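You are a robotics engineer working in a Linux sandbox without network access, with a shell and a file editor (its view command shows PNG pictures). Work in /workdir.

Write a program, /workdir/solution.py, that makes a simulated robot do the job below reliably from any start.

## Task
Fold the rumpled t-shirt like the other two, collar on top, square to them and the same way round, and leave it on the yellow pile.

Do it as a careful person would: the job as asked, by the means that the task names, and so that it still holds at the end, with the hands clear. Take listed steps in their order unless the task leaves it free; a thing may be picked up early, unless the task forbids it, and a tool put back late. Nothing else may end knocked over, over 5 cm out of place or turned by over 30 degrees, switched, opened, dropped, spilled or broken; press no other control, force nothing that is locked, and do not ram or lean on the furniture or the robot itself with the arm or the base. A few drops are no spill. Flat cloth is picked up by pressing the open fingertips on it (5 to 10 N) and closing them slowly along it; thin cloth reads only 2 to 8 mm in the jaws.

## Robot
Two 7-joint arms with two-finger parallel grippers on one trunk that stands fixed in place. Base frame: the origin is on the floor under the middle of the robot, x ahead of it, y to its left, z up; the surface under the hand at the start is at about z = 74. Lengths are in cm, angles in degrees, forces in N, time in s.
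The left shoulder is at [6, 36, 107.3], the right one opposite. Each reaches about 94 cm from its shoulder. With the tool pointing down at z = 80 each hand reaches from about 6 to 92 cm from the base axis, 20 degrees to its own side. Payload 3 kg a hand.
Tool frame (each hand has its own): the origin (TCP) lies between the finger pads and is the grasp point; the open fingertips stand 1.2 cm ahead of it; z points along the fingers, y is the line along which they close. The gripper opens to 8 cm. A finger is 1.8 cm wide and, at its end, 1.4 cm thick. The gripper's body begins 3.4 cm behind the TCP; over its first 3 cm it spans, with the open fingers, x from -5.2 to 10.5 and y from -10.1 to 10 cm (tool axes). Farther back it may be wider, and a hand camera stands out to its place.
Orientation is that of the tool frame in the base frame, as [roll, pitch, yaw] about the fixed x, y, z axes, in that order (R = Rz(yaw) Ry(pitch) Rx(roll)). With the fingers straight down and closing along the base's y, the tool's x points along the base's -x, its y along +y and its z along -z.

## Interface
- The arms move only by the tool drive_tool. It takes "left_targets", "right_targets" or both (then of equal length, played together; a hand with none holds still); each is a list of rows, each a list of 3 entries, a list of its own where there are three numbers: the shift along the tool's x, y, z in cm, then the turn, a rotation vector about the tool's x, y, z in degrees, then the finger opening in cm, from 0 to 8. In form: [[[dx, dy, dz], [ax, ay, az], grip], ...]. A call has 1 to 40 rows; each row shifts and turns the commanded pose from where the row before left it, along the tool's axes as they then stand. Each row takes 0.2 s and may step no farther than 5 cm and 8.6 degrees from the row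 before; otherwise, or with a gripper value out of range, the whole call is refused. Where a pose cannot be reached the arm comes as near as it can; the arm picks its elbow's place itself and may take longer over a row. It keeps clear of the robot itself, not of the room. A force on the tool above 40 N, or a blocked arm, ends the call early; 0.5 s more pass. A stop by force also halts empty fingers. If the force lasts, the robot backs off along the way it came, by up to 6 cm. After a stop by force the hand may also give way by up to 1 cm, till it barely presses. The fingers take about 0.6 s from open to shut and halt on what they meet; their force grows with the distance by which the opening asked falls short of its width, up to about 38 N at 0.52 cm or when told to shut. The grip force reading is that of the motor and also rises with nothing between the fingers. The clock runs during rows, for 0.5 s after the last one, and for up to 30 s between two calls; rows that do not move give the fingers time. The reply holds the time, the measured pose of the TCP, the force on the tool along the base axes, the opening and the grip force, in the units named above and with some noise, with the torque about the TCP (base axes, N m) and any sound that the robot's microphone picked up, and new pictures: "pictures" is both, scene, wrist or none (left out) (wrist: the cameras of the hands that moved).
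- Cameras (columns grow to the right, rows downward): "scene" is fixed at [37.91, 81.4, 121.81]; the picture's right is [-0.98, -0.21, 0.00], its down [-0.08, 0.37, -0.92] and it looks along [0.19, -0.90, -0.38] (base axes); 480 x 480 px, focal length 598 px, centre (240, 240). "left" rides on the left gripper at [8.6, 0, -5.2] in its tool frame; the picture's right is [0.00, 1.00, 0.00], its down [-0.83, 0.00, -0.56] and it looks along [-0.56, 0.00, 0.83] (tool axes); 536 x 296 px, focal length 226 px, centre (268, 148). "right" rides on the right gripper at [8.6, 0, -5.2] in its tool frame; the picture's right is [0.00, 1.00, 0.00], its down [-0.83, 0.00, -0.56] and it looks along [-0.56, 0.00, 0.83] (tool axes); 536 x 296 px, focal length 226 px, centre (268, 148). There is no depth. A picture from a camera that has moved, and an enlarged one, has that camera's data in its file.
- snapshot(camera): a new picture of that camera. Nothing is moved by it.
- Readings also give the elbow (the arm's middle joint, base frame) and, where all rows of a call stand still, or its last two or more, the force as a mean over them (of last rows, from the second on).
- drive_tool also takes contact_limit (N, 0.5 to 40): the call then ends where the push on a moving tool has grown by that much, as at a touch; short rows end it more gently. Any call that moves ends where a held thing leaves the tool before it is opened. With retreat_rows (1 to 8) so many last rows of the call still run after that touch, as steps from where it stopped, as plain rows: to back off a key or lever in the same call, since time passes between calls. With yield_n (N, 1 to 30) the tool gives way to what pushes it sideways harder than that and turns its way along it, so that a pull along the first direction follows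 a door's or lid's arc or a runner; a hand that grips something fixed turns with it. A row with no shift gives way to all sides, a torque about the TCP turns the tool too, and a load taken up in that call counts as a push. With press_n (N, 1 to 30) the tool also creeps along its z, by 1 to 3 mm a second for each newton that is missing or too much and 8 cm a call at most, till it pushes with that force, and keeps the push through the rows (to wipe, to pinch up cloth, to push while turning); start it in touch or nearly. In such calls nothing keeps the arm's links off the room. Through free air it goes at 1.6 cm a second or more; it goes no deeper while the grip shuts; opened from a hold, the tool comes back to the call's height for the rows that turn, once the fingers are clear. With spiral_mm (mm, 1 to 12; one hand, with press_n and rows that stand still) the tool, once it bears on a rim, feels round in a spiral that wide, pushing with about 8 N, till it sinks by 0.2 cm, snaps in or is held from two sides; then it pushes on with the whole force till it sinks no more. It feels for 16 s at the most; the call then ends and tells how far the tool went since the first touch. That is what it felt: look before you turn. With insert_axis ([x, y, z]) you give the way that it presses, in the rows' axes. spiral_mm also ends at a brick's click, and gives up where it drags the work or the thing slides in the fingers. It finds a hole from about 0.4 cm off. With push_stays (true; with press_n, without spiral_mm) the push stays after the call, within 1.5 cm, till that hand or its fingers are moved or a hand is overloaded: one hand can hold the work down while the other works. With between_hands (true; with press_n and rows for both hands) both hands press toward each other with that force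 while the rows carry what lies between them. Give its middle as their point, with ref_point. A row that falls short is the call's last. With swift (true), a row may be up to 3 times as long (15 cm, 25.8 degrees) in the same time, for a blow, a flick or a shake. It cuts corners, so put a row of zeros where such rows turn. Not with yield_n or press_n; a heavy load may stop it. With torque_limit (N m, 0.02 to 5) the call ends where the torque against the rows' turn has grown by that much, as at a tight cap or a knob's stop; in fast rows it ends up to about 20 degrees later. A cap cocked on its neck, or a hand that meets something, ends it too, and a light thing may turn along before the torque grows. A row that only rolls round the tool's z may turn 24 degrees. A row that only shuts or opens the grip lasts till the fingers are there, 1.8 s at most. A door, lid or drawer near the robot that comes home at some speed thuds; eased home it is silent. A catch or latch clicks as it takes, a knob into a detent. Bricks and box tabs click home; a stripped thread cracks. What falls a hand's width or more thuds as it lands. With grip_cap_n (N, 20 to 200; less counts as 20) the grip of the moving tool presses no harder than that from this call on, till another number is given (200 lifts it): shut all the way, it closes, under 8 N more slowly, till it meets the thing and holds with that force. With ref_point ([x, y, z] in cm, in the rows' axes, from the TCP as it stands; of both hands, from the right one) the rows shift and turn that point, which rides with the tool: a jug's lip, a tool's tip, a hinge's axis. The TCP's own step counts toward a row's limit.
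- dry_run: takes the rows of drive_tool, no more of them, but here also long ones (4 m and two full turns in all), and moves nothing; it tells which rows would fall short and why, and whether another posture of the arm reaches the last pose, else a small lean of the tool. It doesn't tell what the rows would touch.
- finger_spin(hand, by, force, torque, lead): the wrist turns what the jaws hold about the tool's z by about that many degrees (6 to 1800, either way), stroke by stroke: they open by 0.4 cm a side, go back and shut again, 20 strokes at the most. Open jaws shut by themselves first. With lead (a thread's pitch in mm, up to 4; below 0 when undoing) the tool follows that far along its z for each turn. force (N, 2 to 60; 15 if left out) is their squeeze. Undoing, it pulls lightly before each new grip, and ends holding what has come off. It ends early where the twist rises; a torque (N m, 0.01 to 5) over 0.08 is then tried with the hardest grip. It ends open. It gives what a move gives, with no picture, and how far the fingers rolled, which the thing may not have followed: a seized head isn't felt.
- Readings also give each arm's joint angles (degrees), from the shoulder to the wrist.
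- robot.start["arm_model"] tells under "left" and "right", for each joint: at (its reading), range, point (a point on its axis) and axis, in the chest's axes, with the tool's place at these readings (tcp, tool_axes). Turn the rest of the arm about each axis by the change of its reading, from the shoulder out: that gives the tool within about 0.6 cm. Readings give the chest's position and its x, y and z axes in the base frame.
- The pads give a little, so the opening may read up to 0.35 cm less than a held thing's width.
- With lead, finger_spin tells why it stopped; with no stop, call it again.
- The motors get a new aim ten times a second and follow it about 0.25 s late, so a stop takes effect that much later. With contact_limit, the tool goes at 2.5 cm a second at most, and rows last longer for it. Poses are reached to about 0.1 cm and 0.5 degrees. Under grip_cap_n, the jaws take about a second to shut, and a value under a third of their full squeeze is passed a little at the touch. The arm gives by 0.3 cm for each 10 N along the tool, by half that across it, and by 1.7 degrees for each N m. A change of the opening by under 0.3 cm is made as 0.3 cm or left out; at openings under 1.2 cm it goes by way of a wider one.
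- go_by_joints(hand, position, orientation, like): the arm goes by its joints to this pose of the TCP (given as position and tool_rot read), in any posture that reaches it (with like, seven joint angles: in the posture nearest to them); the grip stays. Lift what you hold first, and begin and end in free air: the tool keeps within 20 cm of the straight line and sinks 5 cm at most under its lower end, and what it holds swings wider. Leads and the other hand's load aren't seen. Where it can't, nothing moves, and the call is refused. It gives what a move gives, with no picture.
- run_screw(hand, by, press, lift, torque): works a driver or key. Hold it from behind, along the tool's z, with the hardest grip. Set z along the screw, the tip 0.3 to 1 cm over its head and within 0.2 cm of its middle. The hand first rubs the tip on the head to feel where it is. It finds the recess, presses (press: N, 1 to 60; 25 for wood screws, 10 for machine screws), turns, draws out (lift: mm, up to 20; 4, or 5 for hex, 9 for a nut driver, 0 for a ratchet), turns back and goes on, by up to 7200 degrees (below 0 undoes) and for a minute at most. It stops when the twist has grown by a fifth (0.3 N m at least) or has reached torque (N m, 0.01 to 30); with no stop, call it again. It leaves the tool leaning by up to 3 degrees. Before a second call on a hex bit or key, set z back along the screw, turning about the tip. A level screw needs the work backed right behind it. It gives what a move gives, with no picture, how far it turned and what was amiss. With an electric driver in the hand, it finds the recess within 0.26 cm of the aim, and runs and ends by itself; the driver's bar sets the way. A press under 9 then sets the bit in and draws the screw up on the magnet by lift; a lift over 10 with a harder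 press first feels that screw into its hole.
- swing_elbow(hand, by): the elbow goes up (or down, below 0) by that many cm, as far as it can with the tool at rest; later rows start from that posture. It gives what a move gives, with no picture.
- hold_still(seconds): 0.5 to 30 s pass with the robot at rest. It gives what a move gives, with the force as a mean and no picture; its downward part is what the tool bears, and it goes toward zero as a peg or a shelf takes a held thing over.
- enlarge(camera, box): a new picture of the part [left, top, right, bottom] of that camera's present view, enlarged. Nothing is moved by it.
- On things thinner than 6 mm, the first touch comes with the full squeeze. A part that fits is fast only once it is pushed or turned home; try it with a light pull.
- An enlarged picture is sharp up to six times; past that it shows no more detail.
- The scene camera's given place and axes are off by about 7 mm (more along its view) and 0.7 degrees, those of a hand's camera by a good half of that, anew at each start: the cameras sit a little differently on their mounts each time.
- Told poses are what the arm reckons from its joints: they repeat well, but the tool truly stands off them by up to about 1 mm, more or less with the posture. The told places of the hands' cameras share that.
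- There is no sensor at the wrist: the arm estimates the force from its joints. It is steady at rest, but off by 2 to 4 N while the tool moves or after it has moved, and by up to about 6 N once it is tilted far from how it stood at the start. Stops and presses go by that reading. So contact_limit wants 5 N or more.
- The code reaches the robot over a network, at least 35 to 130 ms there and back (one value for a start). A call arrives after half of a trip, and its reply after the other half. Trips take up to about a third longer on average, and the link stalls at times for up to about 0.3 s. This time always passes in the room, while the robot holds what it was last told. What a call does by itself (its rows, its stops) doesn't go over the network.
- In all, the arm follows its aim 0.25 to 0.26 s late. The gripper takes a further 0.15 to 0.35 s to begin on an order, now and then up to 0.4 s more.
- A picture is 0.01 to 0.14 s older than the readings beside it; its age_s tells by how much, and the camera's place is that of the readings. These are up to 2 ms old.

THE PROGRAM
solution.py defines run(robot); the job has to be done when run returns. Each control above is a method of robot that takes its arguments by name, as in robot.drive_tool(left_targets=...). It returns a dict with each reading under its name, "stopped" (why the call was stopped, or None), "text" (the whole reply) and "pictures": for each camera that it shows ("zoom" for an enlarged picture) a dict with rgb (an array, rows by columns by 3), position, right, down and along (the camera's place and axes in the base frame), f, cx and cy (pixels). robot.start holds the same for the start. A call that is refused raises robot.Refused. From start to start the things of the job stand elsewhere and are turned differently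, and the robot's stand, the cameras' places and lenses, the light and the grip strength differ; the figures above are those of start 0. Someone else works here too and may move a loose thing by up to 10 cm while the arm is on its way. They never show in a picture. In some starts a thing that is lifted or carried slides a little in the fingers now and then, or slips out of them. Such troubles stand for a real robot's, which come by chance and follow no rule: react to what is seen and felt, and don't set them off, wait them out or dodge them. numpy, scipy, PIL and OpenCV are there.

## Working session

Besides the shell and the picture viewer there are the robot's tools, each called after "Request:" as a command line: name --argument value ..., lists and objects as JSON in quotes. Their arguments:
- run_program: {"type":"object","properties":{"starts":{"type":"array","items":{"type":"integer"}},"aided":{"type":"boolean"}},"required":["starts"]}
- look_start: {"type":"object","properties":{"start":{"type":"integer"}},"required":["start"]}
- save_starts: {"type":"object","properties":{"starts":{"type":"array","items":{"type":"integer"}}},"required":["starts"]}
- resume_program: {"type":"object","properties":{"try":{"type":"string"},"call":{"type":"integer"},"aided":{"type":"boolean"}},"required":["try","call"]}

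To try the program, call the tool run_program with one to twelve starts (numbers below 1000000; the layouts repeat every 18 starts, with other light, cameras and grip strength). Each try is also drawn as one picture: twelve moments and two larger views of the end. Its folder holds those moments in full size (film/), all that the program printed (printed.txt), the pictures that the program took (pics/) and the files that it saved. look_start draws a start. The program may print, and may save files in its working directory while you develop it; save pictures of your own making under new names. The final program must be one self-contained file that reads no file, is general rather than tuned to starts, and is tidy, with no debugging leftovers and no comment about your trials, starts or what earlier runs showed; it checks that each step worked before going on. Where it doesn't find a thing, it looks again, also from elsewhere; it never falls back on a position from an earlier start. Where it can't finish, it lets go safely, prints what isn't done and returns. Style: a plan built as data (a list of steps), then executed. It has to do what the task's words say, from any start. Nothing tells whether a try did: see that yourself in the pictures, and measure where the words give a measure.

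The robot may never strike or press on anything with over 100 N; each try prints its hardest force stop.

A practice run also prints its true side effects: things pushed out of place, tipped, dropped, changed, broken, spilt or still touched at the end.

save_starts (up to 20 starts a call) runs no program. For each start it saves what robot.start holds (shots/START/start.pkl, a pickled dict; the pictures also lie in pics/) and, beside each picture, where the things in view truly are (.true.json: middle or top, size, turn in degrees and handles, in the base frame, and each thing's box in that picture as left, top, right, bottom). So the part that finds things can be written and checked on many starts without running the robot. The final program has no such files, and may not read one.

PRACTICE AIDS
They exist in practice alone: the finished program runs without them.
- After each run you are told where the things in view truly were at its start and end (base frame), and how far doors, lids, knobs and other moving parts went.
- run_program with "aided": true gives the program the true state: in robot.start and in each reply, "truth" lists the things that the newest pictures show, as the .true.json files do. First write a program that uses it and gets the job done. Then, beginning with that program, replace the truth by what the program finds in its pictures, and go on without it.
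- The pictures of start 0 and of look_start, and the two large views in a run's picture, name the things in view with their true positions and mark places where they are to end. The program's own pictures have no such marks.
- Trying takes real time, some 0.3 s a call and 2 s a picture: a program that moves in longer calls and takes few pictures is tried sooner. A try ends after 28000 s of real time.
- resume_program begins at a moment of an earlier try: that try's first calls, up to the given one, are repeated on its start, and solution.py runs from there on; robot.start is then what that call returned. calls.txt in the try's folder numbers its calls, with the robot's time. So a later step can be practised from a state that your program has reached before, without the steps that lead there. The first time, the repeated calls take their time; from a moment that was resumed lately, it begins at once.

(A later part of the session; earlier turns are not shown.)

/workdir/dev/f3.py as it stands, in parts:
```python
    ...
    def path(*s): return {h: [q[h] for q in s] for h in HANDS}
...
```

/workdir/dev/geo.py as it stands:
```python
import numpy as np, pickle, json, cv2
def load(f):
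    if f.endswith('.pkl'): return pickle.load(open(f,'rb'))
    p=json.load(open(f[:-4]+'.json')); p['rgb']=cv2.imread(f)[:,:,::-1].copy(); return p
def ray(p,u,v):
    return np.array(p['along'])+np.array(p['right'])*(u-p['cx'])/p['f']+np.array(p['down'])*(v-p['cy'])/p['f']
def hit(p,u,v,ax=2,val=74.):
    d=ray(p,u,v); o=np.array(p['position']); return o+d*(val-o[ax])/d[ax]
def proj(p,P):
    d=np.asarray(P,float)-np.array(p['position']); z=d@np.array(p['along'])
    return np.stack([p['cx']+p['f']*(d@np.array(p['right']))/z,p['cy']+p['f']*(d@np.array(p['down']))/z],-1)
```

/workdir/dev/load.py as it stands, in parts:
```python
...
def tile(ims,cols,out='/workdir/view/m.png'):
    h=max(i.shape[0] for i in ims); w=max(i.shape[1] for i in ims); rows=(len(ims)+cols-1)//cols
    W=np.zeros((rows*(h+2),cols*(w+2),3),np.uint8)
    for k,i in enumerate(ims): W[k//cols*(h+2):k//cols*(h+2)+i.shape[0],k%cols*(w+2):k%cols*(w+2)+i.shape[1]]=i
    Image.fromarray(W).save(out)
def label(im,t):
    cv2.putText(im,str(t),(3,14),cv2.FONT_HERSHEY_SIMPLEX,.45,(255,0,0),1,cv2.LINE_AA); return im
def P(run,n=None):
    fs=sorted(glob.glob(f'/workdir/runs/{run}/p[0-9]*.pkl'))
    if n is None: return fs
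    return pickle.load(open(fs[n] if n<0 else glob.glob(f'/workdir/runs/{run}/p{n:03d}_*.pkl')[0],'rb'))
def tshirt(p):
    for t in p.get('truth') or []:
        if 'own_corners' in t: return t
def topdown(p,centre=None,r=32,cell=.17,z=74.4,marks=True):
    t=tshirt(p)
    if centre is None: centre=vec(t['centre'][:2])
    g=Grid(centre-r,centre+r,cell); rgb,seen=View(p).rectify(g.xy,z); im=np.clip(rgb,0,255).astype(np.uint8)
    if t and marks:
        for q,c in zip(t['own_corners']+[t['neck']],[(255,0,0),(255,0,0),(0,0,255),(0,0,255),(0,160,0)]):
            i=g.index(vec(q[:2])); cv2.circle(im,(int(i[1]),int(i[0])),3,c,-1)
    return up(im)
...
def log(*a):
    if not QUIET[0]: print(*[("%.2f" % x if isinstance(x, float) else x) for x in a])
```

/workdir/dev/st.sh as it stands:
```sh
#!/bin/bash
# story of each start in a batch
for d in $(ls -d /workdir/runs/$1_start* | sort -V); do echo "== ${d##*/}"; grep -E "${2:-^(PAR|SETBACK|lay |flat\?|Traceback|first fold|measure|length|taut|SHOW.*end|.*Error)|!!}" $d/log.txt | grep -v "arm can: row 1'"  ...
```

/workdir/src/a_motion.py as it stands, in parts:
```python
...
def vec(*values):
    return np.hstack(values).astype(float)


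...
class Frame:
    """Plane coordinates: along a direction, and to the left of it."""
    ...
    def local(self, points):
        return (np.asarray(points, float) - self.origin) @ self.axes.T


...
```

```bash
cd /workdir && cat src/b_wshape.py src/b_xholds.py dev/hooks.py
```

```text
# ---------------------------------------------------------------- the shape of a t-shirt

# Half of the flat outline: (distance from the hem, distance from the middle line).
HEM, ARMPIT, CUFF_LOW, CUFF_HIGH, SHOULDER, NECK, NAPE = HALF = np.array(
    [[0, 16.1], [28.2, 15.0], [23.6, 20.0], [31.2, 25.4], [38.8, 14.6], [42.3, 5.3], [41.2, 0]])
MIDDLE = vec(22, 0)
MIRROR = vec(1, -1)
PATTERN = np.vstack([HALF, HALF[-2::-1] * MIRROR])
PATTERN_GRID = Grid((-20, -45), (65, 45), 0.25)
PATTERN_DEPTH = PATTERN_GRID.depth(PATTERN_GRID.fill(PATTERN))


def densely(polygon, step=1.0):
    """Points along a closed polygon."""
    ends = np.roll(polygon, -1, 0)
    return np.vstack([np.linspace(a, b, int(np.ceil(norm(b - a) / step)), endpoint=False) for a, b in zip(polygon, ends)])


class Shape:
    """The pattern as it lies on the table: placed in a frame, the part to the right of a crease folded over."""

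    def __init__(self, values):
        self.frame = Frame(values[:2], values[2])
        angle, offset = values[3:] if len(values) > 3 else (0, -80)
        self.crease = Frame(MIDDLE + heading(angle + 90) * offset, angle)

    def world(self, points):
        local = self.crease.local(points)
        return self.frame.world(self.crease.world(np.stack([local[..., 0], np.abs(local[..., 1])], -1)))

    def way(self, direction, flap):
        """Where a direction in one part of the pattern points on the table."""
        return (direction @ self.crease.axes.T * MIRROR ** flap) @ self.crease.axes @ self.frame.axes

    def flap(self, point):
        """0 for a point of the pattern that lies in the larger part, 1 for one that is folded over."""
        return int(self.crease.local(point)[1] < 0)

    def layers(self, points):
        """How deep points of the table lie within each of the two parts."""
        local = self.crease.local(self.frame.local(points))
        return np.array([np.minimum(PATTERN_GRID.sample(PATTERN_DEPTH, self.crease.world(local * flip)), local[..., 1])
                         for flip in (1, MIRROR)])


def flat_guesses(grid, mask):
    """The places where the flat pattern overlaps best with a mask."""
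    cells = Grid(grid.xy[mask].mean(0) - 48, grid.xy[mask].mean(0) + 48, 1.5)
    seen = np.float32(grid.sample(np.pad(mask[1:-1, 1:-1], 1).astype(float), cells.xy)) - 0.3
    patch = Grid((-36, -36), (36.1, 36.1), cells.cell)
    found = []
    for angle in range(0, 360, 6):
        turned = Frame((0, 0), angle)
        shape = np.float32(patch.fill(turned.world(PATTERN - MIDDLE)))
        _, score, _, (column, row) = cv2.minMaxLoc(cv2.matchTemplate(seen, shape, cv2.TM_CCORR))
        found.append((score / shape.sum(), vec(cells.xy[row, column] + 36 - turned.world(MIDDLE), angle)))
    return best_apart(found, 2, 3)


def folded_guesses(grid, mask, edge):
    """The creases along a straight side of a mask whose folded shapes overlap best with it."""
    cells = Grid((-60, 0), (60, 55), 1.5)
    inner = PATTERN_GRID.xy[::4, ::4][PATTERN_DEPTH[::4, ::4] > 0]
    middle = edge.local(grid.xy[mask])[:, 0].mean()
    seen = grid.sample(np.pad(mask[1:-1, 1:-1], 1).astype(float), edge.world(cells.xy + vec(middle, 0) + 0.75)) > 0.5
    found = []
    for angle in range(0, 360, 4):
        turned = Frame(MIDDLE, angle).local(inner)
        for offset in np.arange(*np.percentile(turned[:, 1], [4, 52]), 1.5):
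            shape = np.zeros(cells.shape, bool)
            shape[tuple(cells.index(np.c_[turned[:, 0], np.abs(turned[:, 1] - offset)]).astype(int).T)] = True
            shift = int(round(np.nonzero(shape)[0].mean() - np.nonzero(seen)[0].mean()))
            shape = np.roll(shape, -shift, 0)
            crease = Frame(MIDDLE + heading(angle + 90) * offset, angle)
            origin = edge.world(crease.local((0, 0)) + vec(middle - shift * cells.cell, 0))
            found.append(((shape & seen).sum() / (shape | seen).sum(), vec(origin, edge.angle - angle, angle, offset)))
    return best_apart(found, 3, 4)


def best_apart(found, index, count):
    """The best of some scored guesses whose angles differ."""
    chosen = []
    for _, guess in sorted(found, key=lambda f: -f[0]):
        if len(chosen) < count and all(abs(wrap(guess[index] - other[index])) > 15 for other in chosen):
            chosen.append(guess)
    return chosen


def straight_sides(outline):
    """Frames along the longest straight sides of an outline, with the inside to their left."""
    hull = cv2.approxPolyDP(cv2.convexHull(np.float32(outline)), 1.2, True)[:, 0]
    sides = []
    for a, b in sorted(zip(hull, np.roll(hull, -1, 0)), key=lambda side: -norm(side[1] - side[0]))[:3]:
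        if norm(b - a) > 24:
            inward = Frame(a, bearing(b - a)).local(outline)[:, 1].mean() > 0
            sides.append(Frame(a, bearing(b - a)) if inward else Frame(b, bearing(a - b)))
    return sides


def fit_shape(sight, guesses):
    """The shape that fits best, starting from some guesses; its match is the share of the outline that it explains."""
    grid, outline, rim = sight.grid, sight.outline[::4], densely(PATTERN)

    def misfit(values):
        shape = Shape(values)
        return np.r_[shape.layers(outline).max(0), np.minimum(grid.sample(sight.room, shape.world(rim)), 0)]

    fits = [optimize.least_squares(misfit, guess, loss="cauchy", f_scale=0.6, max_nfev=25, x_scale=[1, 1, 2, 2, 1][:len(guess)])
            for guess in guesses]
    best = min(fits, key=lambda fit: fit.cost)
    shape = Shape(best.x)
    shape.match = float(np.mean(np.abs(best.fun[:len(outline)]) < 1.0))
    return shape


def find_shape(sight):
    """How the shirt lies: flat, or else folded over once."""
    flat = fit_shape(sight, flat_guesses(sight.grid, sight.mask))
    guesses = [guess for side in straight_sides(sight.outline) for guess in folded_guesses(sight.grid, sight.mask, side)]
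    if flat.match > 0.72 or not guesses:
        return flat
    return max(flat, fit_shape(sight, guesses), key=lambda shape: shape.match)


def find_hem(sight):
    """The flat shape that ends at the hem, if the outline has a square end as wide as a shirt's body; else None."""
    points, found = sight.grid.xy[::2, ::2][sight.mask[::2, ::2]], []
    for angle in range(0, 360, 2):
        turned = Frame((0, 0), angle)
        u, v = turned.local(points).T
        end = np.percentile(u, 0.5)
        beside = v[u < end + 17]
        right, left = np.percentile(beside, [0.5, 99.5])
        if 26.5 < left - right < 35 and u.max() - end > 27:
            fill = len(beside) * (2 * sight.grid.cell) ** 2 / (17 * (left - right))
            found.append((fill, *turned.world((end, (left + right) / 2)), angle))
    log("hem fill", max(found, default=[0])[0])  #D
    return Shape(max(found)[1:]) if found and max(found)[0] > 0.9 else None


def is_face_up(sight, shape):
    """Whether the print shows on the body of the shirt."""
    u, v = np.moveaxis(shape.frame.local(sight.grid.xy), -1, 0)
    score = yellowness(sight.rgb)[(np.abs(u - 16) < 9) & (np.abs(v) < 10) & (sight.depths > 2)]
    log("print", (score < np.median(score) * 0.6).sum() * sight.grid.cell ** 2)  #D
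    return bool((score < np.median(score) * 0.6).sum() * sight.grid.cell ** 2 > 1.0)


def edge_agrees(sight, shape, points, tolerance=1.3):
    """The share of these points of the pattern's edge that lie on the outline, of those in view."""
    places = shape.world(points)
    places = places[sight.in_view(places)]
    return float(np.mean(np.abs(sight.depth(places)) < tolerance)) if len(places) else 1.0


def is_flat(sight, shape):
    """Whether the body lies spread out, with something of both sleeves beside it."""
    rim = densely(PATTERN)
    hem, flanks = rim[rim[:, 0] < 0.1], rim[(rim[:, 0] > 0.1) & (rim[:, 0] < 21)]
    top = rim[(rim[:, 0] > 38) & (np.abs(rim[:, 1]) < 12)]
    u, v = shape.frame.local(sight.points).T
    sleeves = [np.sum((u > 18) & (v * side > 16.5)) * sight.grid.cell ** 2 for side in (1, -1)]
    agreement = [edge_agrees(sight, shape, part, slack) for part, slack in ((hem, 1.5), (flanks, 1.3), (top, 2.0))]
    log("flat?", np.array(agreement) * 100, np.array(sleeves))  #D
    return min(agreement) > 0.8 and min(sleeves) > 8

# ---------------------------------------------------------------- where to hold the shirt

# Pairs of points of the pattern from which it hangs flat: (direction that then points up, first holds, second holds).
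ALONG_TOP = np.array([[30.8, 22.3], [32.3, 20.4], [33.8, 18.5], [35.0, 16.9], [36.2, 15.2], [37.2, 13.4], [37.9, 11.8],
                      [38.5, 10.2], [39.1, 8.6], [39.7, 7.0]])
ON_SLEEVE = np.array([[30.8, 22.3], [33.8, 18.5], [26.2, 19.8]])
HEM_HOLD = vec(1.2, 14.1)
CORNER_HOLD = vec(2.0, 14.7)
BY_SIDE = [(vec(0, side), ON_SLEEVE * (1, side), [CORNER_HOLD * (1, side)]) for side in (1, -1)]
BY_SHOULDERS = [(vec(1, 0), ALONG_TOP, ALONG_TOP * MIRROR)]
JAWS = 3.6   # opening of the fingers for a pinch


class Holds:
    """Two points of the pattern, one for each hand, and where they lie on the table."""

    def __init__(self, shape, up, left, right):
        self.up = up
        self.sideways = across(up) * np.sign((left - right) @ across(up))
        self.points = {"left": left, "right": right}
        self.places = {h: shape.world(p) for h, p in self.points.items()}
        self.yaws = {h: bearing(shape.way(-self.sideways * SIDE[h], shape.flap(p))) for h, p in self.points.items()}
        self.ways = {h: shape.way(-up, shape.flap(p)) for h, p in self.points.items()}
        self.turn = wrap(bearing(self.places["left"] - self.places["right"]) - 90)

    def within_reach(self):
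        return (abs(self.turn) < 115 and norm(self.places["left"] - self.places["right"]) > 19
                and all(pinching(h, self.places[h], self.yaws[h])[1] < 0.3 for h in HANDS))


def lies_free(sight, shape, point, up):
    """Whether the fingers find one flat piece of the shirt, and no other, at a point near the pattern's edge."""
    fingers = shape.world(point + np.outer(np.linspace(-0.6, 0.6, 5) * JAWS, up))
    rim = densely(PATTERN)
    return (abs(shape.crease.local(point)[1]) > 3.5 and sight.in_view(fingers).all()
            and shape.layers(fingers)[1 - shape.flap(point)].max() < -0.3 and sight.depth(fingers[2])[0] > 0.3
            and edge_agrees(sight, shape, rim[np.linalg.norm(rim - point, axis=1) < 3.5], 1.6) > 0.6)


def free_holds(sight, shape, pairs):
    """The holds of these pairs that can be taken, the best first."""
    found = []
    for up, *lists in pairs:
        firsts, seconds = ([(rank, p) for rank, p in enumerate(points) if lies_free(sight, shape, p, up)] for points in lists)
        for (rank, first), (other_rank, second) in itertools.product(firsts, seconds):
            for holds in (Holds(shape, up, first, second), Holds(shape, up, second, first)):
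                if holds.within_reach():
                    found.append((rank + other_rank + abs(holds.turn) / 20, holds))
    return [holds for _, holds in sorted(found, key=lambda f: f[0])]


def hem_holds(sight, shape):
    """The holds at the corners of the hem that can be taken, as its outline shows them."""
    u, v = shape.frame.local(sight.points).T
    points = []
    for side in (1, -1):
        beside = side * (np.max(side * v[u < 5]) - 2.0)
        points.append(vec(u[np.abs(v - beside) < 0.5].min() + HEM_HOLD[0], beside))
    if not sight.in_view(shape.world(np.array(points) - vec(1.4, 0))).all():
        return []
    found = [Holds(shape, vec(-1, 0), *pair) for pair in (points, points[::-1])]
    return sorted((holds for holds in found if holds.within_reach()), key=lambda holds: abs(holds.turn))


def choose_holds(sight, hem, face_up):
    """The holds for laying the shirt out next, and whether it is to be laid crosswise, as it must to turn it round."""

    def ends_face_down(holds):
        """It does if the left hand holds the wearer's right side."""
        return face_up in (None, holds.sideways[1] > 0)

    by_hem = hem_holds(sight, hem) if hem else []
    for holds in filter(ends_face_down, by_hem):
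        return holds, False
    shape = find_shape(sight)
    log("fit", shape.match, "crease", wrap(shape.crease.angle), shape.crease.local((22, 0))[1], "angle", wrap(shape.frame.angle))  #D
    by_shoulders, by_side = (free_holds(sight, shape, pairs) if shape.match > 0.55 else [] for pairs in (BY_SHOULDERS, BY_SIDE))
    for holds in [*filter(ends_face_down, by_shoulders), *by_side]:
        return holds, False
    for holds in by_shoulders + by_hem:
        return holds, True
    raise Undone("the shirt offers no good hold")

import time, pickle, traceback
np.set_printoptions(precision=1, suppress=True)
PAR = {}
_LOG = open("log.txt", "w"); _T0 = time.time(); _N = [0]
def log(*a):
    print(*[("%.2f" % x if isinstance(x, float) else x) for x in a], file=_LOG, flush=True)
def note(job, tag):
    L = job.arms.state
    log("  ", tag, "#%d" % _N[0], "t", L["clock"], *[f"{h[0]} {L[h+'_position']} Fz{L[h+'_force'][2]} w{L[h+'_grip_width']} g{L[h+'_finger_force']}" for h in HANDS])
_call = Arms.call
def _logged(self, control, **k):
    r = _call(self, control, **k); _N[0] += 1
    ex = [l for l in r["text"].split("\n") if ("reach" in l or "stopped" in l or "left the" in l or "sound" in l) and "as much as was asked" not in l]
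    if ex: log("   !!", "#%d" % _N[0], ex)
    tr = None
    for t in r.get("truth") or []:
        if "own_corners" in t and r["pictures"]:
            tr = t; log("   TRUE #%d" % _N[0], t["own_corners"], "neck", t["neck"], "open", t["lies_open"], "top", t["top_z"])
    for c, p in r["pictures"].items():
        pickle.dump({**p, "truth": r.get("truth"), "state": {k: v for k, v in self.state.items() if k.startswith(("left", "right", "clock"))}}, open("p%03d_%s.pkl" % (_N[0], c), "wb"))
    return r
Arms.call = _logged
def extra_look(job):
    for c in ("left", "right", "scene"): job.arms.call("snapshot", camera=c)
def save(job, name="job"):
    pickle.dump({k: (("F", v.origin, v.angle) if isinstance(v, Frame) else v) for k, v in job.__dict__.items() if k not in ("arms", "sight")}, open(name + ".pkl", "wb"))
def restore(job, path):
    job.sight = None
    job.__dict__.update({k: (Frame(*v[1:]) if isinstance(v, tuple) and isinstance(v[0], str) else v) for k, v in pickle.load(open(path, "rb")).items()})
    return job
def true_shirt(job):
    for t in job.arms.state.get("truth") or []:
        if "own_corners" in t: return np.array(t["own_corners"])
```

```bash
cd /workdir && cat dev/shapes.py; python3 dev/shapes.py 032 && W=200 dev/st.sh 032 'length|hem fill|^fit|SETBACK|^lay |flat\?|STEP (spread|lay it flat)' | head -220
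```

```text
exec(open('/workdir/dev/load.py').read())
# every overview of a run, top-down, one row per start
run=sys.argv[1]; cell=float(sys.argv[2]) if len(sys.argv)>2 else .3; cols=int(sys.argv[3]) if len(sys.argv)>3 else 10
want=sys.argv[4:]
ims=[]
for d in sorted(glob.glob(f'/workdir/runs/{run}_*'),key=lambda d:int(d.split('start')[1])):
    r=os.path.basename(d)
    if want and r.split('start')[1] not in want: continue
    for l in open(d+'/log.txt'):
        m=re.match(r'(SHAPE|SHOW) #(\d+) ?(\S*)',l)
        if m and m[3]!='pick':
            p=P(r,int(m[2]))
            if tshirt(p): ims.append(label(topdown(p,cell=cell,r=29),'s%s #%s'%(r.split('start')[1],m[2])))
tile(ims,cols)
== 032_start0
STEP spread the shirt #5 5.0
length 36.2
length 48.0
length 47.5
STEP lay it flat, face down #42 72.0
hem fill 0.8
fit 0.7 crease -38.0 -0.4 angle 130.8
SETBACK #45 Undone('the shirt offers no good hold')
STEP spread the shirt #53 86.3
length 46.5
length 49.2
STEP lay it flat, face down #81 140.4
hem fill 0.8
fit 0.9 crease 46.8 -5.0 angle 42.6
lay [1. 0.]  turn -30.4 to [39.  13.4] 0
hem fill 1.0
lay [-1.  0.]  turn -5.2 to [31.7 13.4] 0
hem fill 1.0
flat? [100.  100.   76.5] [51.1  6.9]
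lay [-1.  0.]  turn 1.2 to [31.7 13.4] 0
hem fill 1.0
flat? [100. 100. 100.] [39.5 11. ]
== 032_start1
STEP spread the shirt #5 5.0
length 37.5
length 48.0
length 43.7
STEP lay it flat, face down #43 68.9
hem fill 0.9
lay [-1.  0.]  turn 62.8 to [32.1 12.2] 0
hem fill 1.0
flat? [100. 100. 100.] [10.7 12.1]
== 032_start2
STEP spread the shirt #5 5.0
length 37.5
length 47.5
length 48.7
STEP lay it flat, face down #44 70.5
hem fill 0.8
fit 0.9 crease -46.9 3.9 angle 136.9
lay [1. 0.]  turn -27.9 to [40.2  0.3] 0
hem fill 0.9
lay [-1.  0.]  turn -2.6 to [36.9  0.3] 0
hem fill 1.0
flat? [ 91.2  71.4 100. ] [55.4 37.2]
lay [-1.  0.]  turn -4.9 to [36.9  0.3] 0
hem fill 1.0
flat? [100. 100. 100.] [56.7 40. ]
== 032_start3
STEP spread the shirt #5 5.0
length 31.0
length 47.5
length 49.0
STEP lay it flat, face down #44 70.9
hem fill 0.7
fit 0.8 crease 43.0 -1.2 angle 43.1
SETBACK #46 Undone('the shirt offers no good hold')
STEP spread the shirt #53 80.6
SETBACK #60 Setback('a move did not arrive: row 10 (left hand): the force on the tool passed its limit at 40 N (the readings are from after the stop)')
STEP spread the shirt #64 100.3
SETBACK #66 Undone('the shirt is not in view')
STEP spread the shirt #79 114.4
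SETBACK #82 Setback('the right hand does not hold the shirt')
STEP spread the shirt #86 128.4
SETBACK #89 Setback('the right hand does not hold the shirt')
STEP spread the shirt #93 140.6
SETBACK #96 Setback('a move did not arrive: row 5 (right hand): the force on the tool passed its limit at 40 N (the readings are from after the stop)')
== 032_start5
STEP spread the shirt #5 5.0
length 35.7
length 45.7
length 47.2
STEP lay it flat, face down #42 68.0
hem fill 0.8
fit 0.9 crease -47.8 3.9 angle 137.0
lay [1. 0.]  turn -27.9 to [39.   3.8] 0
hem fill 0.9
lay [-1.  0.]  turn -9.7 to [30.7  3.8] 0
hem fill 1.0
flat? [100.   97.6 100. ] [51.2  4.7]
lay [-1.  0.]  turn -2.9 to [30.7  3.8] 0
hem fill 1.0
flat? [100.   97.6 100. ] [9.7 0.2]
fit 0.7 crease 10.6 10.5 angle 179.2
lay [0. 1.]  turn -83.9 to [22.6 23.1] 0
hem fill 1.0
lay [-1.  0.]  turn 88.7 to [30.7  3.8] 0
hem fill 1.0
flat? [100. 100. 100.] [28.  33.4]
SETBACK #169 Setback('a move did not arrive: out of reach')
SETBACK #179 Undone('the sides are not folded straight')
== 032_start7
STEP spread the shirt #5 4.5
length 37.5
length 47.2
length 46.2
STEP lay it flat, face down #44 68.2
hem fill 1.0
lay [-1.  0.]  turn 6.6 to [34.9 12.5] 0
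hem fill 1.0
flat? [100. 100. 100.] [71.6 21.6]
SETBACK #124 Setback('a move did not arrive: out of reach')
SETBACK #132 Undone('the sides are not folded straight')
== 032_start8
STEP spread the shirt #5 4.3
length 37.0
length 48.0
length 46.7
STEP lay it flat, face down #43 66.6
hem fill 0.7
fit 0.8 crease -47.7 1.8 angle 138.0
SETBACK #46 Undone('the shirt offers no good hold')
STEP spread the shirt #53 77.9
length 43.0
length 47.7
length 42.0
STEP lay it flat, face down #90 141.6
hem fill 0.6
fit 0.4 crease -178.5 -0.5 angle -67.4
SETBACK #93 Undone('the shirt offers no good hold')
STEP spread the shirt #100 155.3
length 36.2
length 39.2
length 40.5
STEP lay it flat, face down #138 219.6
== 032_start9
STEP spread the shirt #5 3.8
length 34.7
length 47.5
length 44.7
STEP lay it flat, face down #45 69.1
hem fill 0.9
lay [-1.  0.]  turn -30.3 to [40.1  5.2] 0
hem fill 0.9
lay [-1.  0.]  turn -4.2 to [40.1  5.2] 0
hem fill 1.0
flat? [100.   90.5 100. ] [ 5.1 13.8]
fit 0.7 crease 0 80.0 angle -178.9
lay [1. 0.]  turn 1.0 to [45.4  5.2] 0
hem fill 1.0
lay [-1.  0.]  turn -1.3 to [40.1  5.2] 0
hem fill 1.0
flat? [97.1 69.   0. ] [ 6.1 16.6]
lay [-1.  0.]  turn 3.0 to [40.1  5.2] 0
hem fill 1.0
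flat? [100. 100. 100.] [ 6.4 16.6]
fit 0.6 crease 0 80.0 angle 177.4
SETBACK #116 Undone('the shirt offers no good hold')
== 032_start10
STEP spread the shirt #5 4.2
length 37.7
length 50.0
STEP lay it flat, face down #32 51.5
hem fill 0.8
fit 0.7 crease 39.1 0.0 angle 52.9
SETBACK #35 Undone('the shirt offers no good hold')
STEP spread the shirt #44 64.5
length 39.5
length 43.7
length 49.5
STEP lay it flat, face down #82 128.6
hem fill 0.7
fit 0.5 crease -40.3 -0.0 angle 130.3
SETBACK #85 Undone('the shirt offers no good hold')
STEP spread the shirt #94 143.0
length 38.0
length 51.5
STEP lay it flat, face down #123 196.2
== 032_start11
STEP spread the shirt #5 4.0
length 37.2
length 48.7
STEP lay it flat, face down #32 48.4
hem fill 0.8
fit 0.9 crease 47.3 -5.0 angle 43.5
lay [1. 0.]  turn -28.3 to [49.8  4.1] 0
hem fill 1.0
lay [-1.  0.]  turn -4.4 to [41.5  4.1] 0
hem fill 1.0
flat? [ 97.1  90.5 100. ] [24.1 23.4]
== 032_start13
STEP spread the shirt #9 8.3
length 36.7
length 46.2
length 48.0
STEP lay it flat, face down #46 69.0
hem fill 0.8
fit 0.9 crease -44.9 3.8 angle 132.7
lay [1. 0.]  turn -30.3 to [45.4  2.6] 0
hem fill 1.0
lay [-1.  0.]  turn -4.3 to [41.1  2.6] 0
hem fill 1.0
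flat? [100. 100. 100.] [ 6.8 13.1]
fit 0.8 crease 0 80.0 angle -177.3
lay [1. 0.]  turn 0.6 to [45.4  2.6] 0
hem fill 1.0
lay [-1.  0.]  turn 7.0 to [41.1  2.6] 0
hem fill 1.0
flat? [ 94.1  95.2 100. ] [15.7 21.4]
SETBACK #133 Undone('the shirt lies out of reach')
== 032_start15
STEP spread the shirt #5 4.7
length 37.2
length 47.0
length 48.2
STEP lay it flat, face down #45 80.4
hem fill 0.9
lay [-1.  0.]  turn 60.7 to [41.3  3.4] 0
hem fill 1.0
flat? [100.   88.1 100. ] [0.  1.5]
lay [-1.  0.]  turn 0.0 to [41.3  3.4] 0
hem fill 1.0
flat? [100. 100. 100.] [0. 0.]
fit 0.8 crease 0 80.0 angle 177.5
SETBACK #78 Undone('the shirt offers no good hold')
STEP spread the shirt #86 145.3
length 47.2
length 47.7
length 50.7
```

View /workdir/view/m.png

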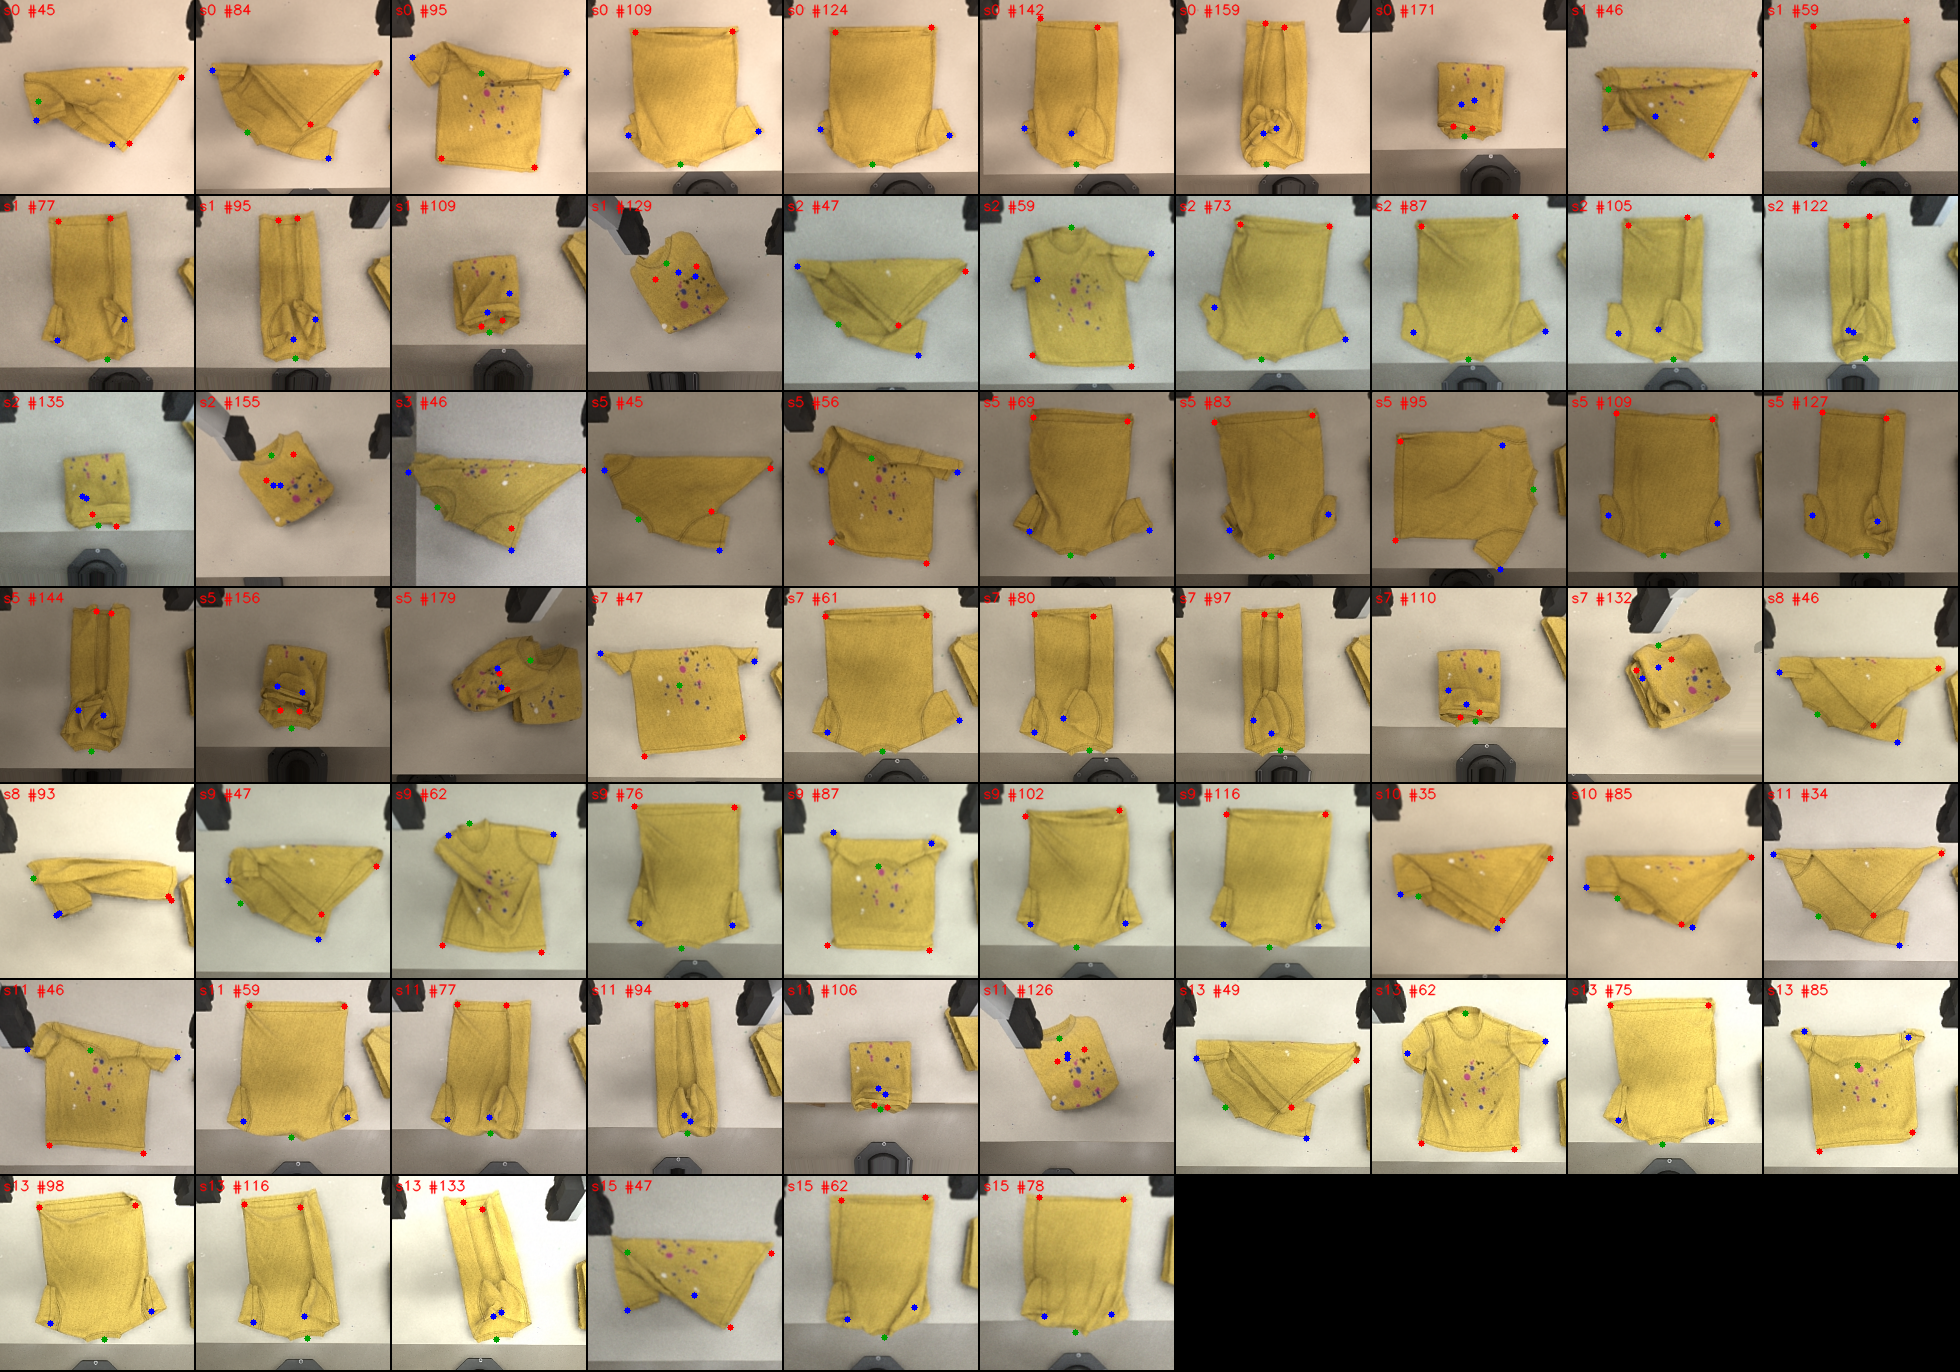

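```bash
cd /workdir && cat dev/ends.py; cat dev/load.py; ls runs/032_start1 runs/032_start1/film | head -80; grep TRUE runs/032_start1/log.txt | tail -3
```

```text
# ends.py RUN : strip, half-folded packet and end state of each start, with true measures
exec(open('/workdir/dev/load.py').read()); ims=[]
for d in sorted(glob.glob(f'/workdir/runs/{sys.argv[1]}_*'),key=lambda d:int(d.split('start')[1])):
    r=os.path.basename(d); L=open(d+'/log.txt').read().split('\n'); row={}; step=''
    if sys.argv[2:] and r.split('start')[1] not in sys.argv[2:]: continue
    for l in L:
        if l.startswith('STEP'): step=l[5:15]
        m=re.match(r'SHOW #(\d+)',l)
        if m: row[step]=int(m[1])
    if 'check how ' not in row: continue
    for k,z in (('fold it in',74.8),('lay it on ',75.5),('check how ',79.5)):
        p=P(r,row[k]); t=tshirt(p); c=np.array(t['corners'])[:,:2].mean(0)
        if k=='fold it in': c=vec(t['neck'][0]+12,t['neck'][1])
        ims.append(label(topdown(p,centre=c,r=16,cell=.1,z=z,marks=k=='check how '),'s%s #%d top %.1f'%(r.split('start')[1],row[k],t['top_z'])))
    pl=[q for q in p['truth'] if q['name']=='yellow pile' and 'centre' in q][0]; F=Frame(pl['centre'][:2],pl['yaw']+90)
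    q=F.local(np.array(t['corners'])[:,:2]); q=q[np.lexsort((q[:,1]>0,q[:,0]>0))]
    print(r[4:],L[0][4:40],'corners',q.round(1).tolist(),'neck',F.local(t['neck'][:2]),'hem',F.local(np.array(t['own_corners'])[:2,:2]).round(1).tolist(),'top',t['top_z'])
tile(ims,6)
import sys,glob,json,re,os,pickle
sys.path.insert(0,'/workdir/dev')
import geo
from PIL import Image
for _f in sorted(glob.glob('/workdir/src/*.py')): exec(compile(open(_f).read(),_f,'exec'))
np.set_printoptions(precision=1,suppress=True,linewidth=200)
def pics(run): return sorted(f for f in glob.glob(f'/workdir/runs/{run}/pics/*.png') if '/000_' not in f)
def V(f): return View(geo.load(f))
def up(im): return np.ascontiguousarray(np.clip(im,0,255).astype(np.uint8)[::-1,::-1])
def tile(ims,cols,out='/workdir/view/m.png'):
    h=max(i.shape[0] for i in ims); w=max(i.shape[1] for i in ims); rows=(len(ims)+cols-1)//cols
    W=np.zeros((rows*(h+2),cols*(w+2),3),np.uint8)
    for k,i in enumerate(ims): W[k//cols*(h+2):k//cols*(h+2)+i.shape[0],k%cols*(w+2):k%cols*(w+2)+i.shape[1]]=i
    Image.fromarray(W).save(out)
def label(im,t):
    cv2.putText(im,str(t),(3,14),cv2.FONT_HERSHEY_SIMPLEX,.45,(255,0,0),1,cv2.LINE_AA); return im
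def P(run,n=None):
    fs=sorted(glob.glob(f'/workdir/runs/{run}/p[0-9]*.pkl'))
    if n is None: return fs
    return pickle.load(open(fs[n] if n<0 else glob.glob(f'/workdir/runs/{run}/p{n:03d}_*.pkl')[0],'rb'))
def tshirt(p):
    for t in p.get('truth') or []:
        if 'own_corners' in t: return t
def topdown(p,centre=None,r=32,cell=.17,z=74.4,marks=True):
    t=tshirt(p)
    if centre is None: centre=vec(t['centre'][:2])
    g=Grid(centre-r,centre+r,cell); rgb,seen=View(p).rectify(g.xy,z); im=np.clip(rgb,0,255).astype(np.uint8)
    if t and marks:
        for q,c in zip(t['own_corners']+[t['neck']],[(255,0,0),(255,0,0),(0,0,255),(0,0,255),(0,160,0)]):
            i=g.index(vec(q[:2])); cv2.circle(im,(int(i[1]),int(i[0])),3,c,-1)
    return up(im)
def mkjob(run,n=None):
    j=Job.__new__(Job); f=sorted(glob.glob(f'/workdir/runs/{run}/job*.pkl')); f=f[0] if n is None else [g for g in f if g.endswith('%03d.pkl'%n)][0]
    j.__dict__.update({k: (Frame(*v[1:]) if isinstance(v, tuple) and isinstance(v[0], str) else v) for k, v in pickle.load(open(f,'rb')).items()})
    if isinstance(j.pile,tuple): j.pile,j.pile_size=Frame(j.pile[0],wrap(2*bearing(j.pile[2]))/2),j.pile[1][::-1]
    return j
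def canvas(p,c,r=32,cell=.17,z=74.4):
    G=Grid(c-r,c+r,cell); return G,np.clip(View(p).rectify(G.xy,z)[0],0,255).astype(np.uint8)
def dots(im,G,pts,col=(0,0,255),r=0):
    for q in G.index(np.array(pts).reshape(-1,2)): cv2.circle(im,(int(round(q[1])),int(round(q[0]))),r,col,-1)
# layout: near, right, left, pile x, y, collar direction
LAY={0:(30,-86,44.6,51.5,-29.6,-31),1:(30.2,-76.6,54.2,55,-22.1,29),2:(34.8,-90,40.2,64,-38.4,33),3:(35.6,-120,9.8,56.5,-65.6,24),4:(39.6,-88,45,60.7,-36.2,28),5:(26.4,-90.6,39.4,51.3,-34,5),
6:(30,-77,53.8,57.4,-18.3,-16),7:(35.2,-71,59,61.3,-20,24),8:(40.4,-81,49,63.2,-21.7,10),9:(40.4,-86,43.8,65.7,-31.3,5),10:(29.6,-93,35.2,57.6,-43.6,4),11:(45.2,-81,49.4,66.8,-29,22),
12:(30,-86,50,51.6,-31.2,6),13:(32,-88,46,55.9,-35.1,3),14:(24.8,-77,54.6,48,-18.6,21),15:(45.6,-91,39.4,65.5,-33.6,-8),16:(30,-91,39.8,48.5,-40.6,23),17:(45,-88,42,67.1,-31.2,4)}

_N=[0]; PAR={}; QUIET=[0]
def log(*a):
    if not QUIET[0]: print(*[("%.2f" % x if isinstance(x, float) else x) for x in a])
runs/032_start1:
calls.txt
film
film.png
job046.pkl
job059.pkl
job077.pkl
job095.pkl
job109.pkl
log.txt
p002_left.pkl
p003_right.pkl
p005_right.pkl
p007_left.pkl
p013_right.pkl
p015_right.pkl
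p023_left.pkl
p025_left.pkl
p034_right.pkl
p036_right.pkl
p046_left.pkl
p048_left.pkl
p049_right.pkl
p059_left.pkl
p062_left.pkl
p068_right.pkl
p077_left.pkl
p080_right.pkl
p086_left.pkl
p095_left.pkl
p097_left.pkl
p098_right.pkl
p109_left.pkl
p111_right.pkl
p113_left.pkl
p114_right.pkl
p122_scene.pkl
p127_right.pkl
p129_right.pkl
p130_scene.pkl
pics
printed.txt
solution.py

runs/032_start1/film:
00_0s.png
01_17s.png
02_33s.png
03_49s.png
04_69s.png
05_90s.png
06_100s.png
07_123s.png
08_147s.png
09_174s.png
10_202s.png
11_214s.png
   TRUE #127 [[58.1, -14.0, 78.3], [62.0, -26.4, 79.0], [59.3, -26.0, 80.5], [60.3, -21.1, 79.8]] neck [62.9, -17.4, 78.4] open 0.29 top 82.40
   TRUE #129 [[58.1, -14.0, 78.3], [62.0, -26.4, 79.0], [59.3, -26.0, 80.5], [60.3, -21.1, 79.8]] neck [62.9, -17.4, 78.4] open 0.29 top 82.40
   TRUE #130 [[58.1, -14.0, 78.3], [62.0, -26.4, 79.0], [59.3, -26.0, 80.5], [60.3, -21.1, 79.8]] neck [62.9, -17.4, 78.4] open 0.29 top 82.40
```

View /workdir/runs/032_start1/film.png

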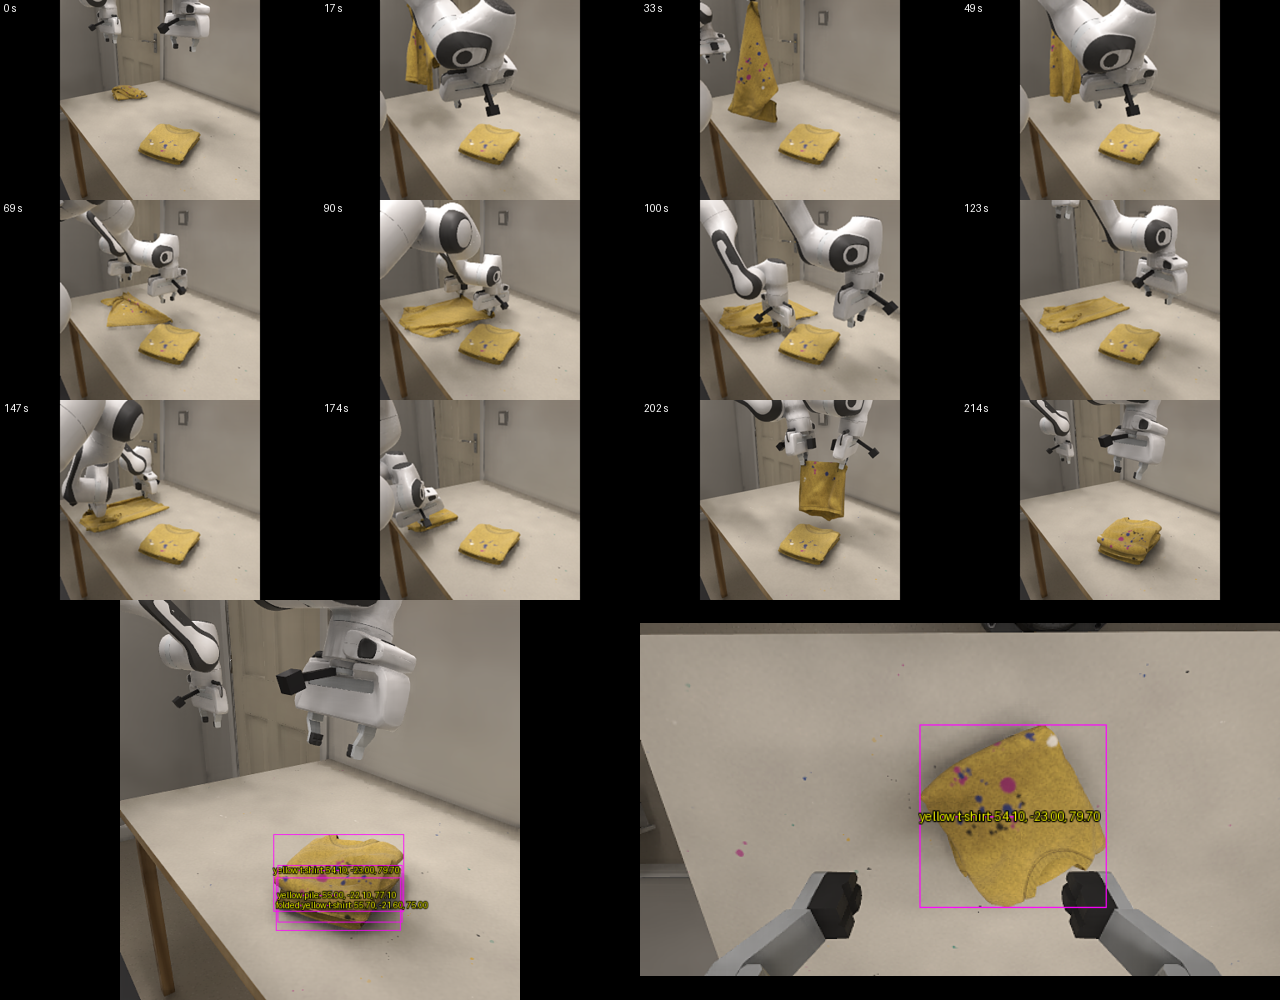

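```bash
cd /workdir && cat > dev/ends.py <<'E'
# ends.py RUN : strip, half-folded packet and end state of each start, with true measures
exec(open('/workdir/dev/load.py').read()); ims=[]
for d in sorted(glob.glob(f'/workdir/runs/{sys.argv[1]}_*'),key=lambda d:int(d.split('start')[1])):
    r=os.path.basename(d); L=open(d+'/log.txt').read().split('\n'); row={}; step=''; tops=[]
    if sys.argv[2:] and r.split('start')[1] not in sys.argv[2:]: continue
    for l in L:
        if l.startswith('STEP'): step=l[5:16]
        m=re.match(r'SHOW #(\d+)',l)
        if m: row[step]=int(m[1])
    if 'check the s' not in row: continue
    for k,z in (('lay it flat',74.4),('check the w',74.8),('check the s',75.5),('check how i',79.5)):
        if k not in row: ims.append(np.zeros((10,10,3),np.uint8)); continue
        p=P(r,row[k]); t=tshirt(p); c=np.array(t['corners'])[:,:2].mean(0)
        if z<75: c=vec(t['neck'][0]+12,t['neck'][1])
        if z>79: pl=[q for q in p['truth'] if q['name']=='yellow pile' and 'centre' in q][0]; c=vec(pl['centre'][:2])
        ims.append(label(topdown(p,centre=c,r=16 if z>74.5 else 24,cell=.1 if z>74.5 else .15,z=z,marks=z>79),'s%s #%d top %.1f'%(r.split('start')[1],row[k],t['top_z'])))
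    if 'check how i' not in row: continue
    F=Frame(pl['centre'][:2],pl['yaw']+90)
    q=F.local(np.array(t['corners'])[:,:2]); q=q[np.lexsort((q[:,1]>0,q[:,0]>0))]
    print(r[4:],'corners',q.round(1).tolist(),'neck',F.local(t['neck'][:2]),'hem',F.local(np.array(t['own_corners'])[:2,:2]).round(1).tolist(),'top',t['top_z'])
tile(ims,4 if len(ims)<=20 else 8)
E
python3 dev/ends.py 032; python3 - <<'E'
exec(open('/workdir/dev/load.py').read())
print(P('032_start1',129)['truth'])
E
```

```text
start1 corners [[-10.2, -9.2], [-10.6, 8.6], [10.0, -8.8], [9.9, 9.7]] neck [9.2 0.3] hem [[6.6, 5.6], [4.0, -7.2]] top 82.4
start2 corners [[-10.5, -7.9], [-11.1, 9.0], [7.8, -8.4], [9.2, 8.9]] neck [10.  1.] hem [[4.7, 6.3], [6.9, -4.6]] top 81.9
start11 corners [[-10.8, -8.8], [-11.1, 8.7], [9.3, -7.7], [9.7, 8.8]] neck [10.8  1. ] hem [[4.6, 4.2], [4.9, -4.8]] top 82.2
[{'name': 'yellow pile', 'top': [55.3, -21.4, 78.0], 'size': [25.0, 29.0], 'yaw': -63.0}, {'name': 'yellow t-shirt', 'centre': [54.1, -23.0, 79.7], 'corners': [[41.6, -19.7, 79.9], [50.5, -35.1, 81.3], [68.0, -25.0, 79.5], [59.0, -8.8, 78.1]], 'top_z': 82.4, 'own_corners': [[58.1, -14.0, 78.3], [62.0, -26.4, 79.0], [59.3, -26.0, 80.5], [60.3, -21.1, 79.8]], 'lies_open': 0.29, 'neck': [62.9, -17.4, 78.4]}, {'name': 'yellow pile', 'centre': [55.0, -22.1, 77.1], 'size': [18.9, 22.9, 2.1], 'yaw': -61.0, 'tilt': 0, 'foot_top_z': [76.1, 78.2]}, {'name': 'folded yellow t-shirt', 'centre': [55.7, -21.6, 75.0], 'size': [18.9, 22.9, 2.1], 'yaw': -64.0, 'tilt': 0, 'foot_top_z': [73.8, 76.2]}]
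```

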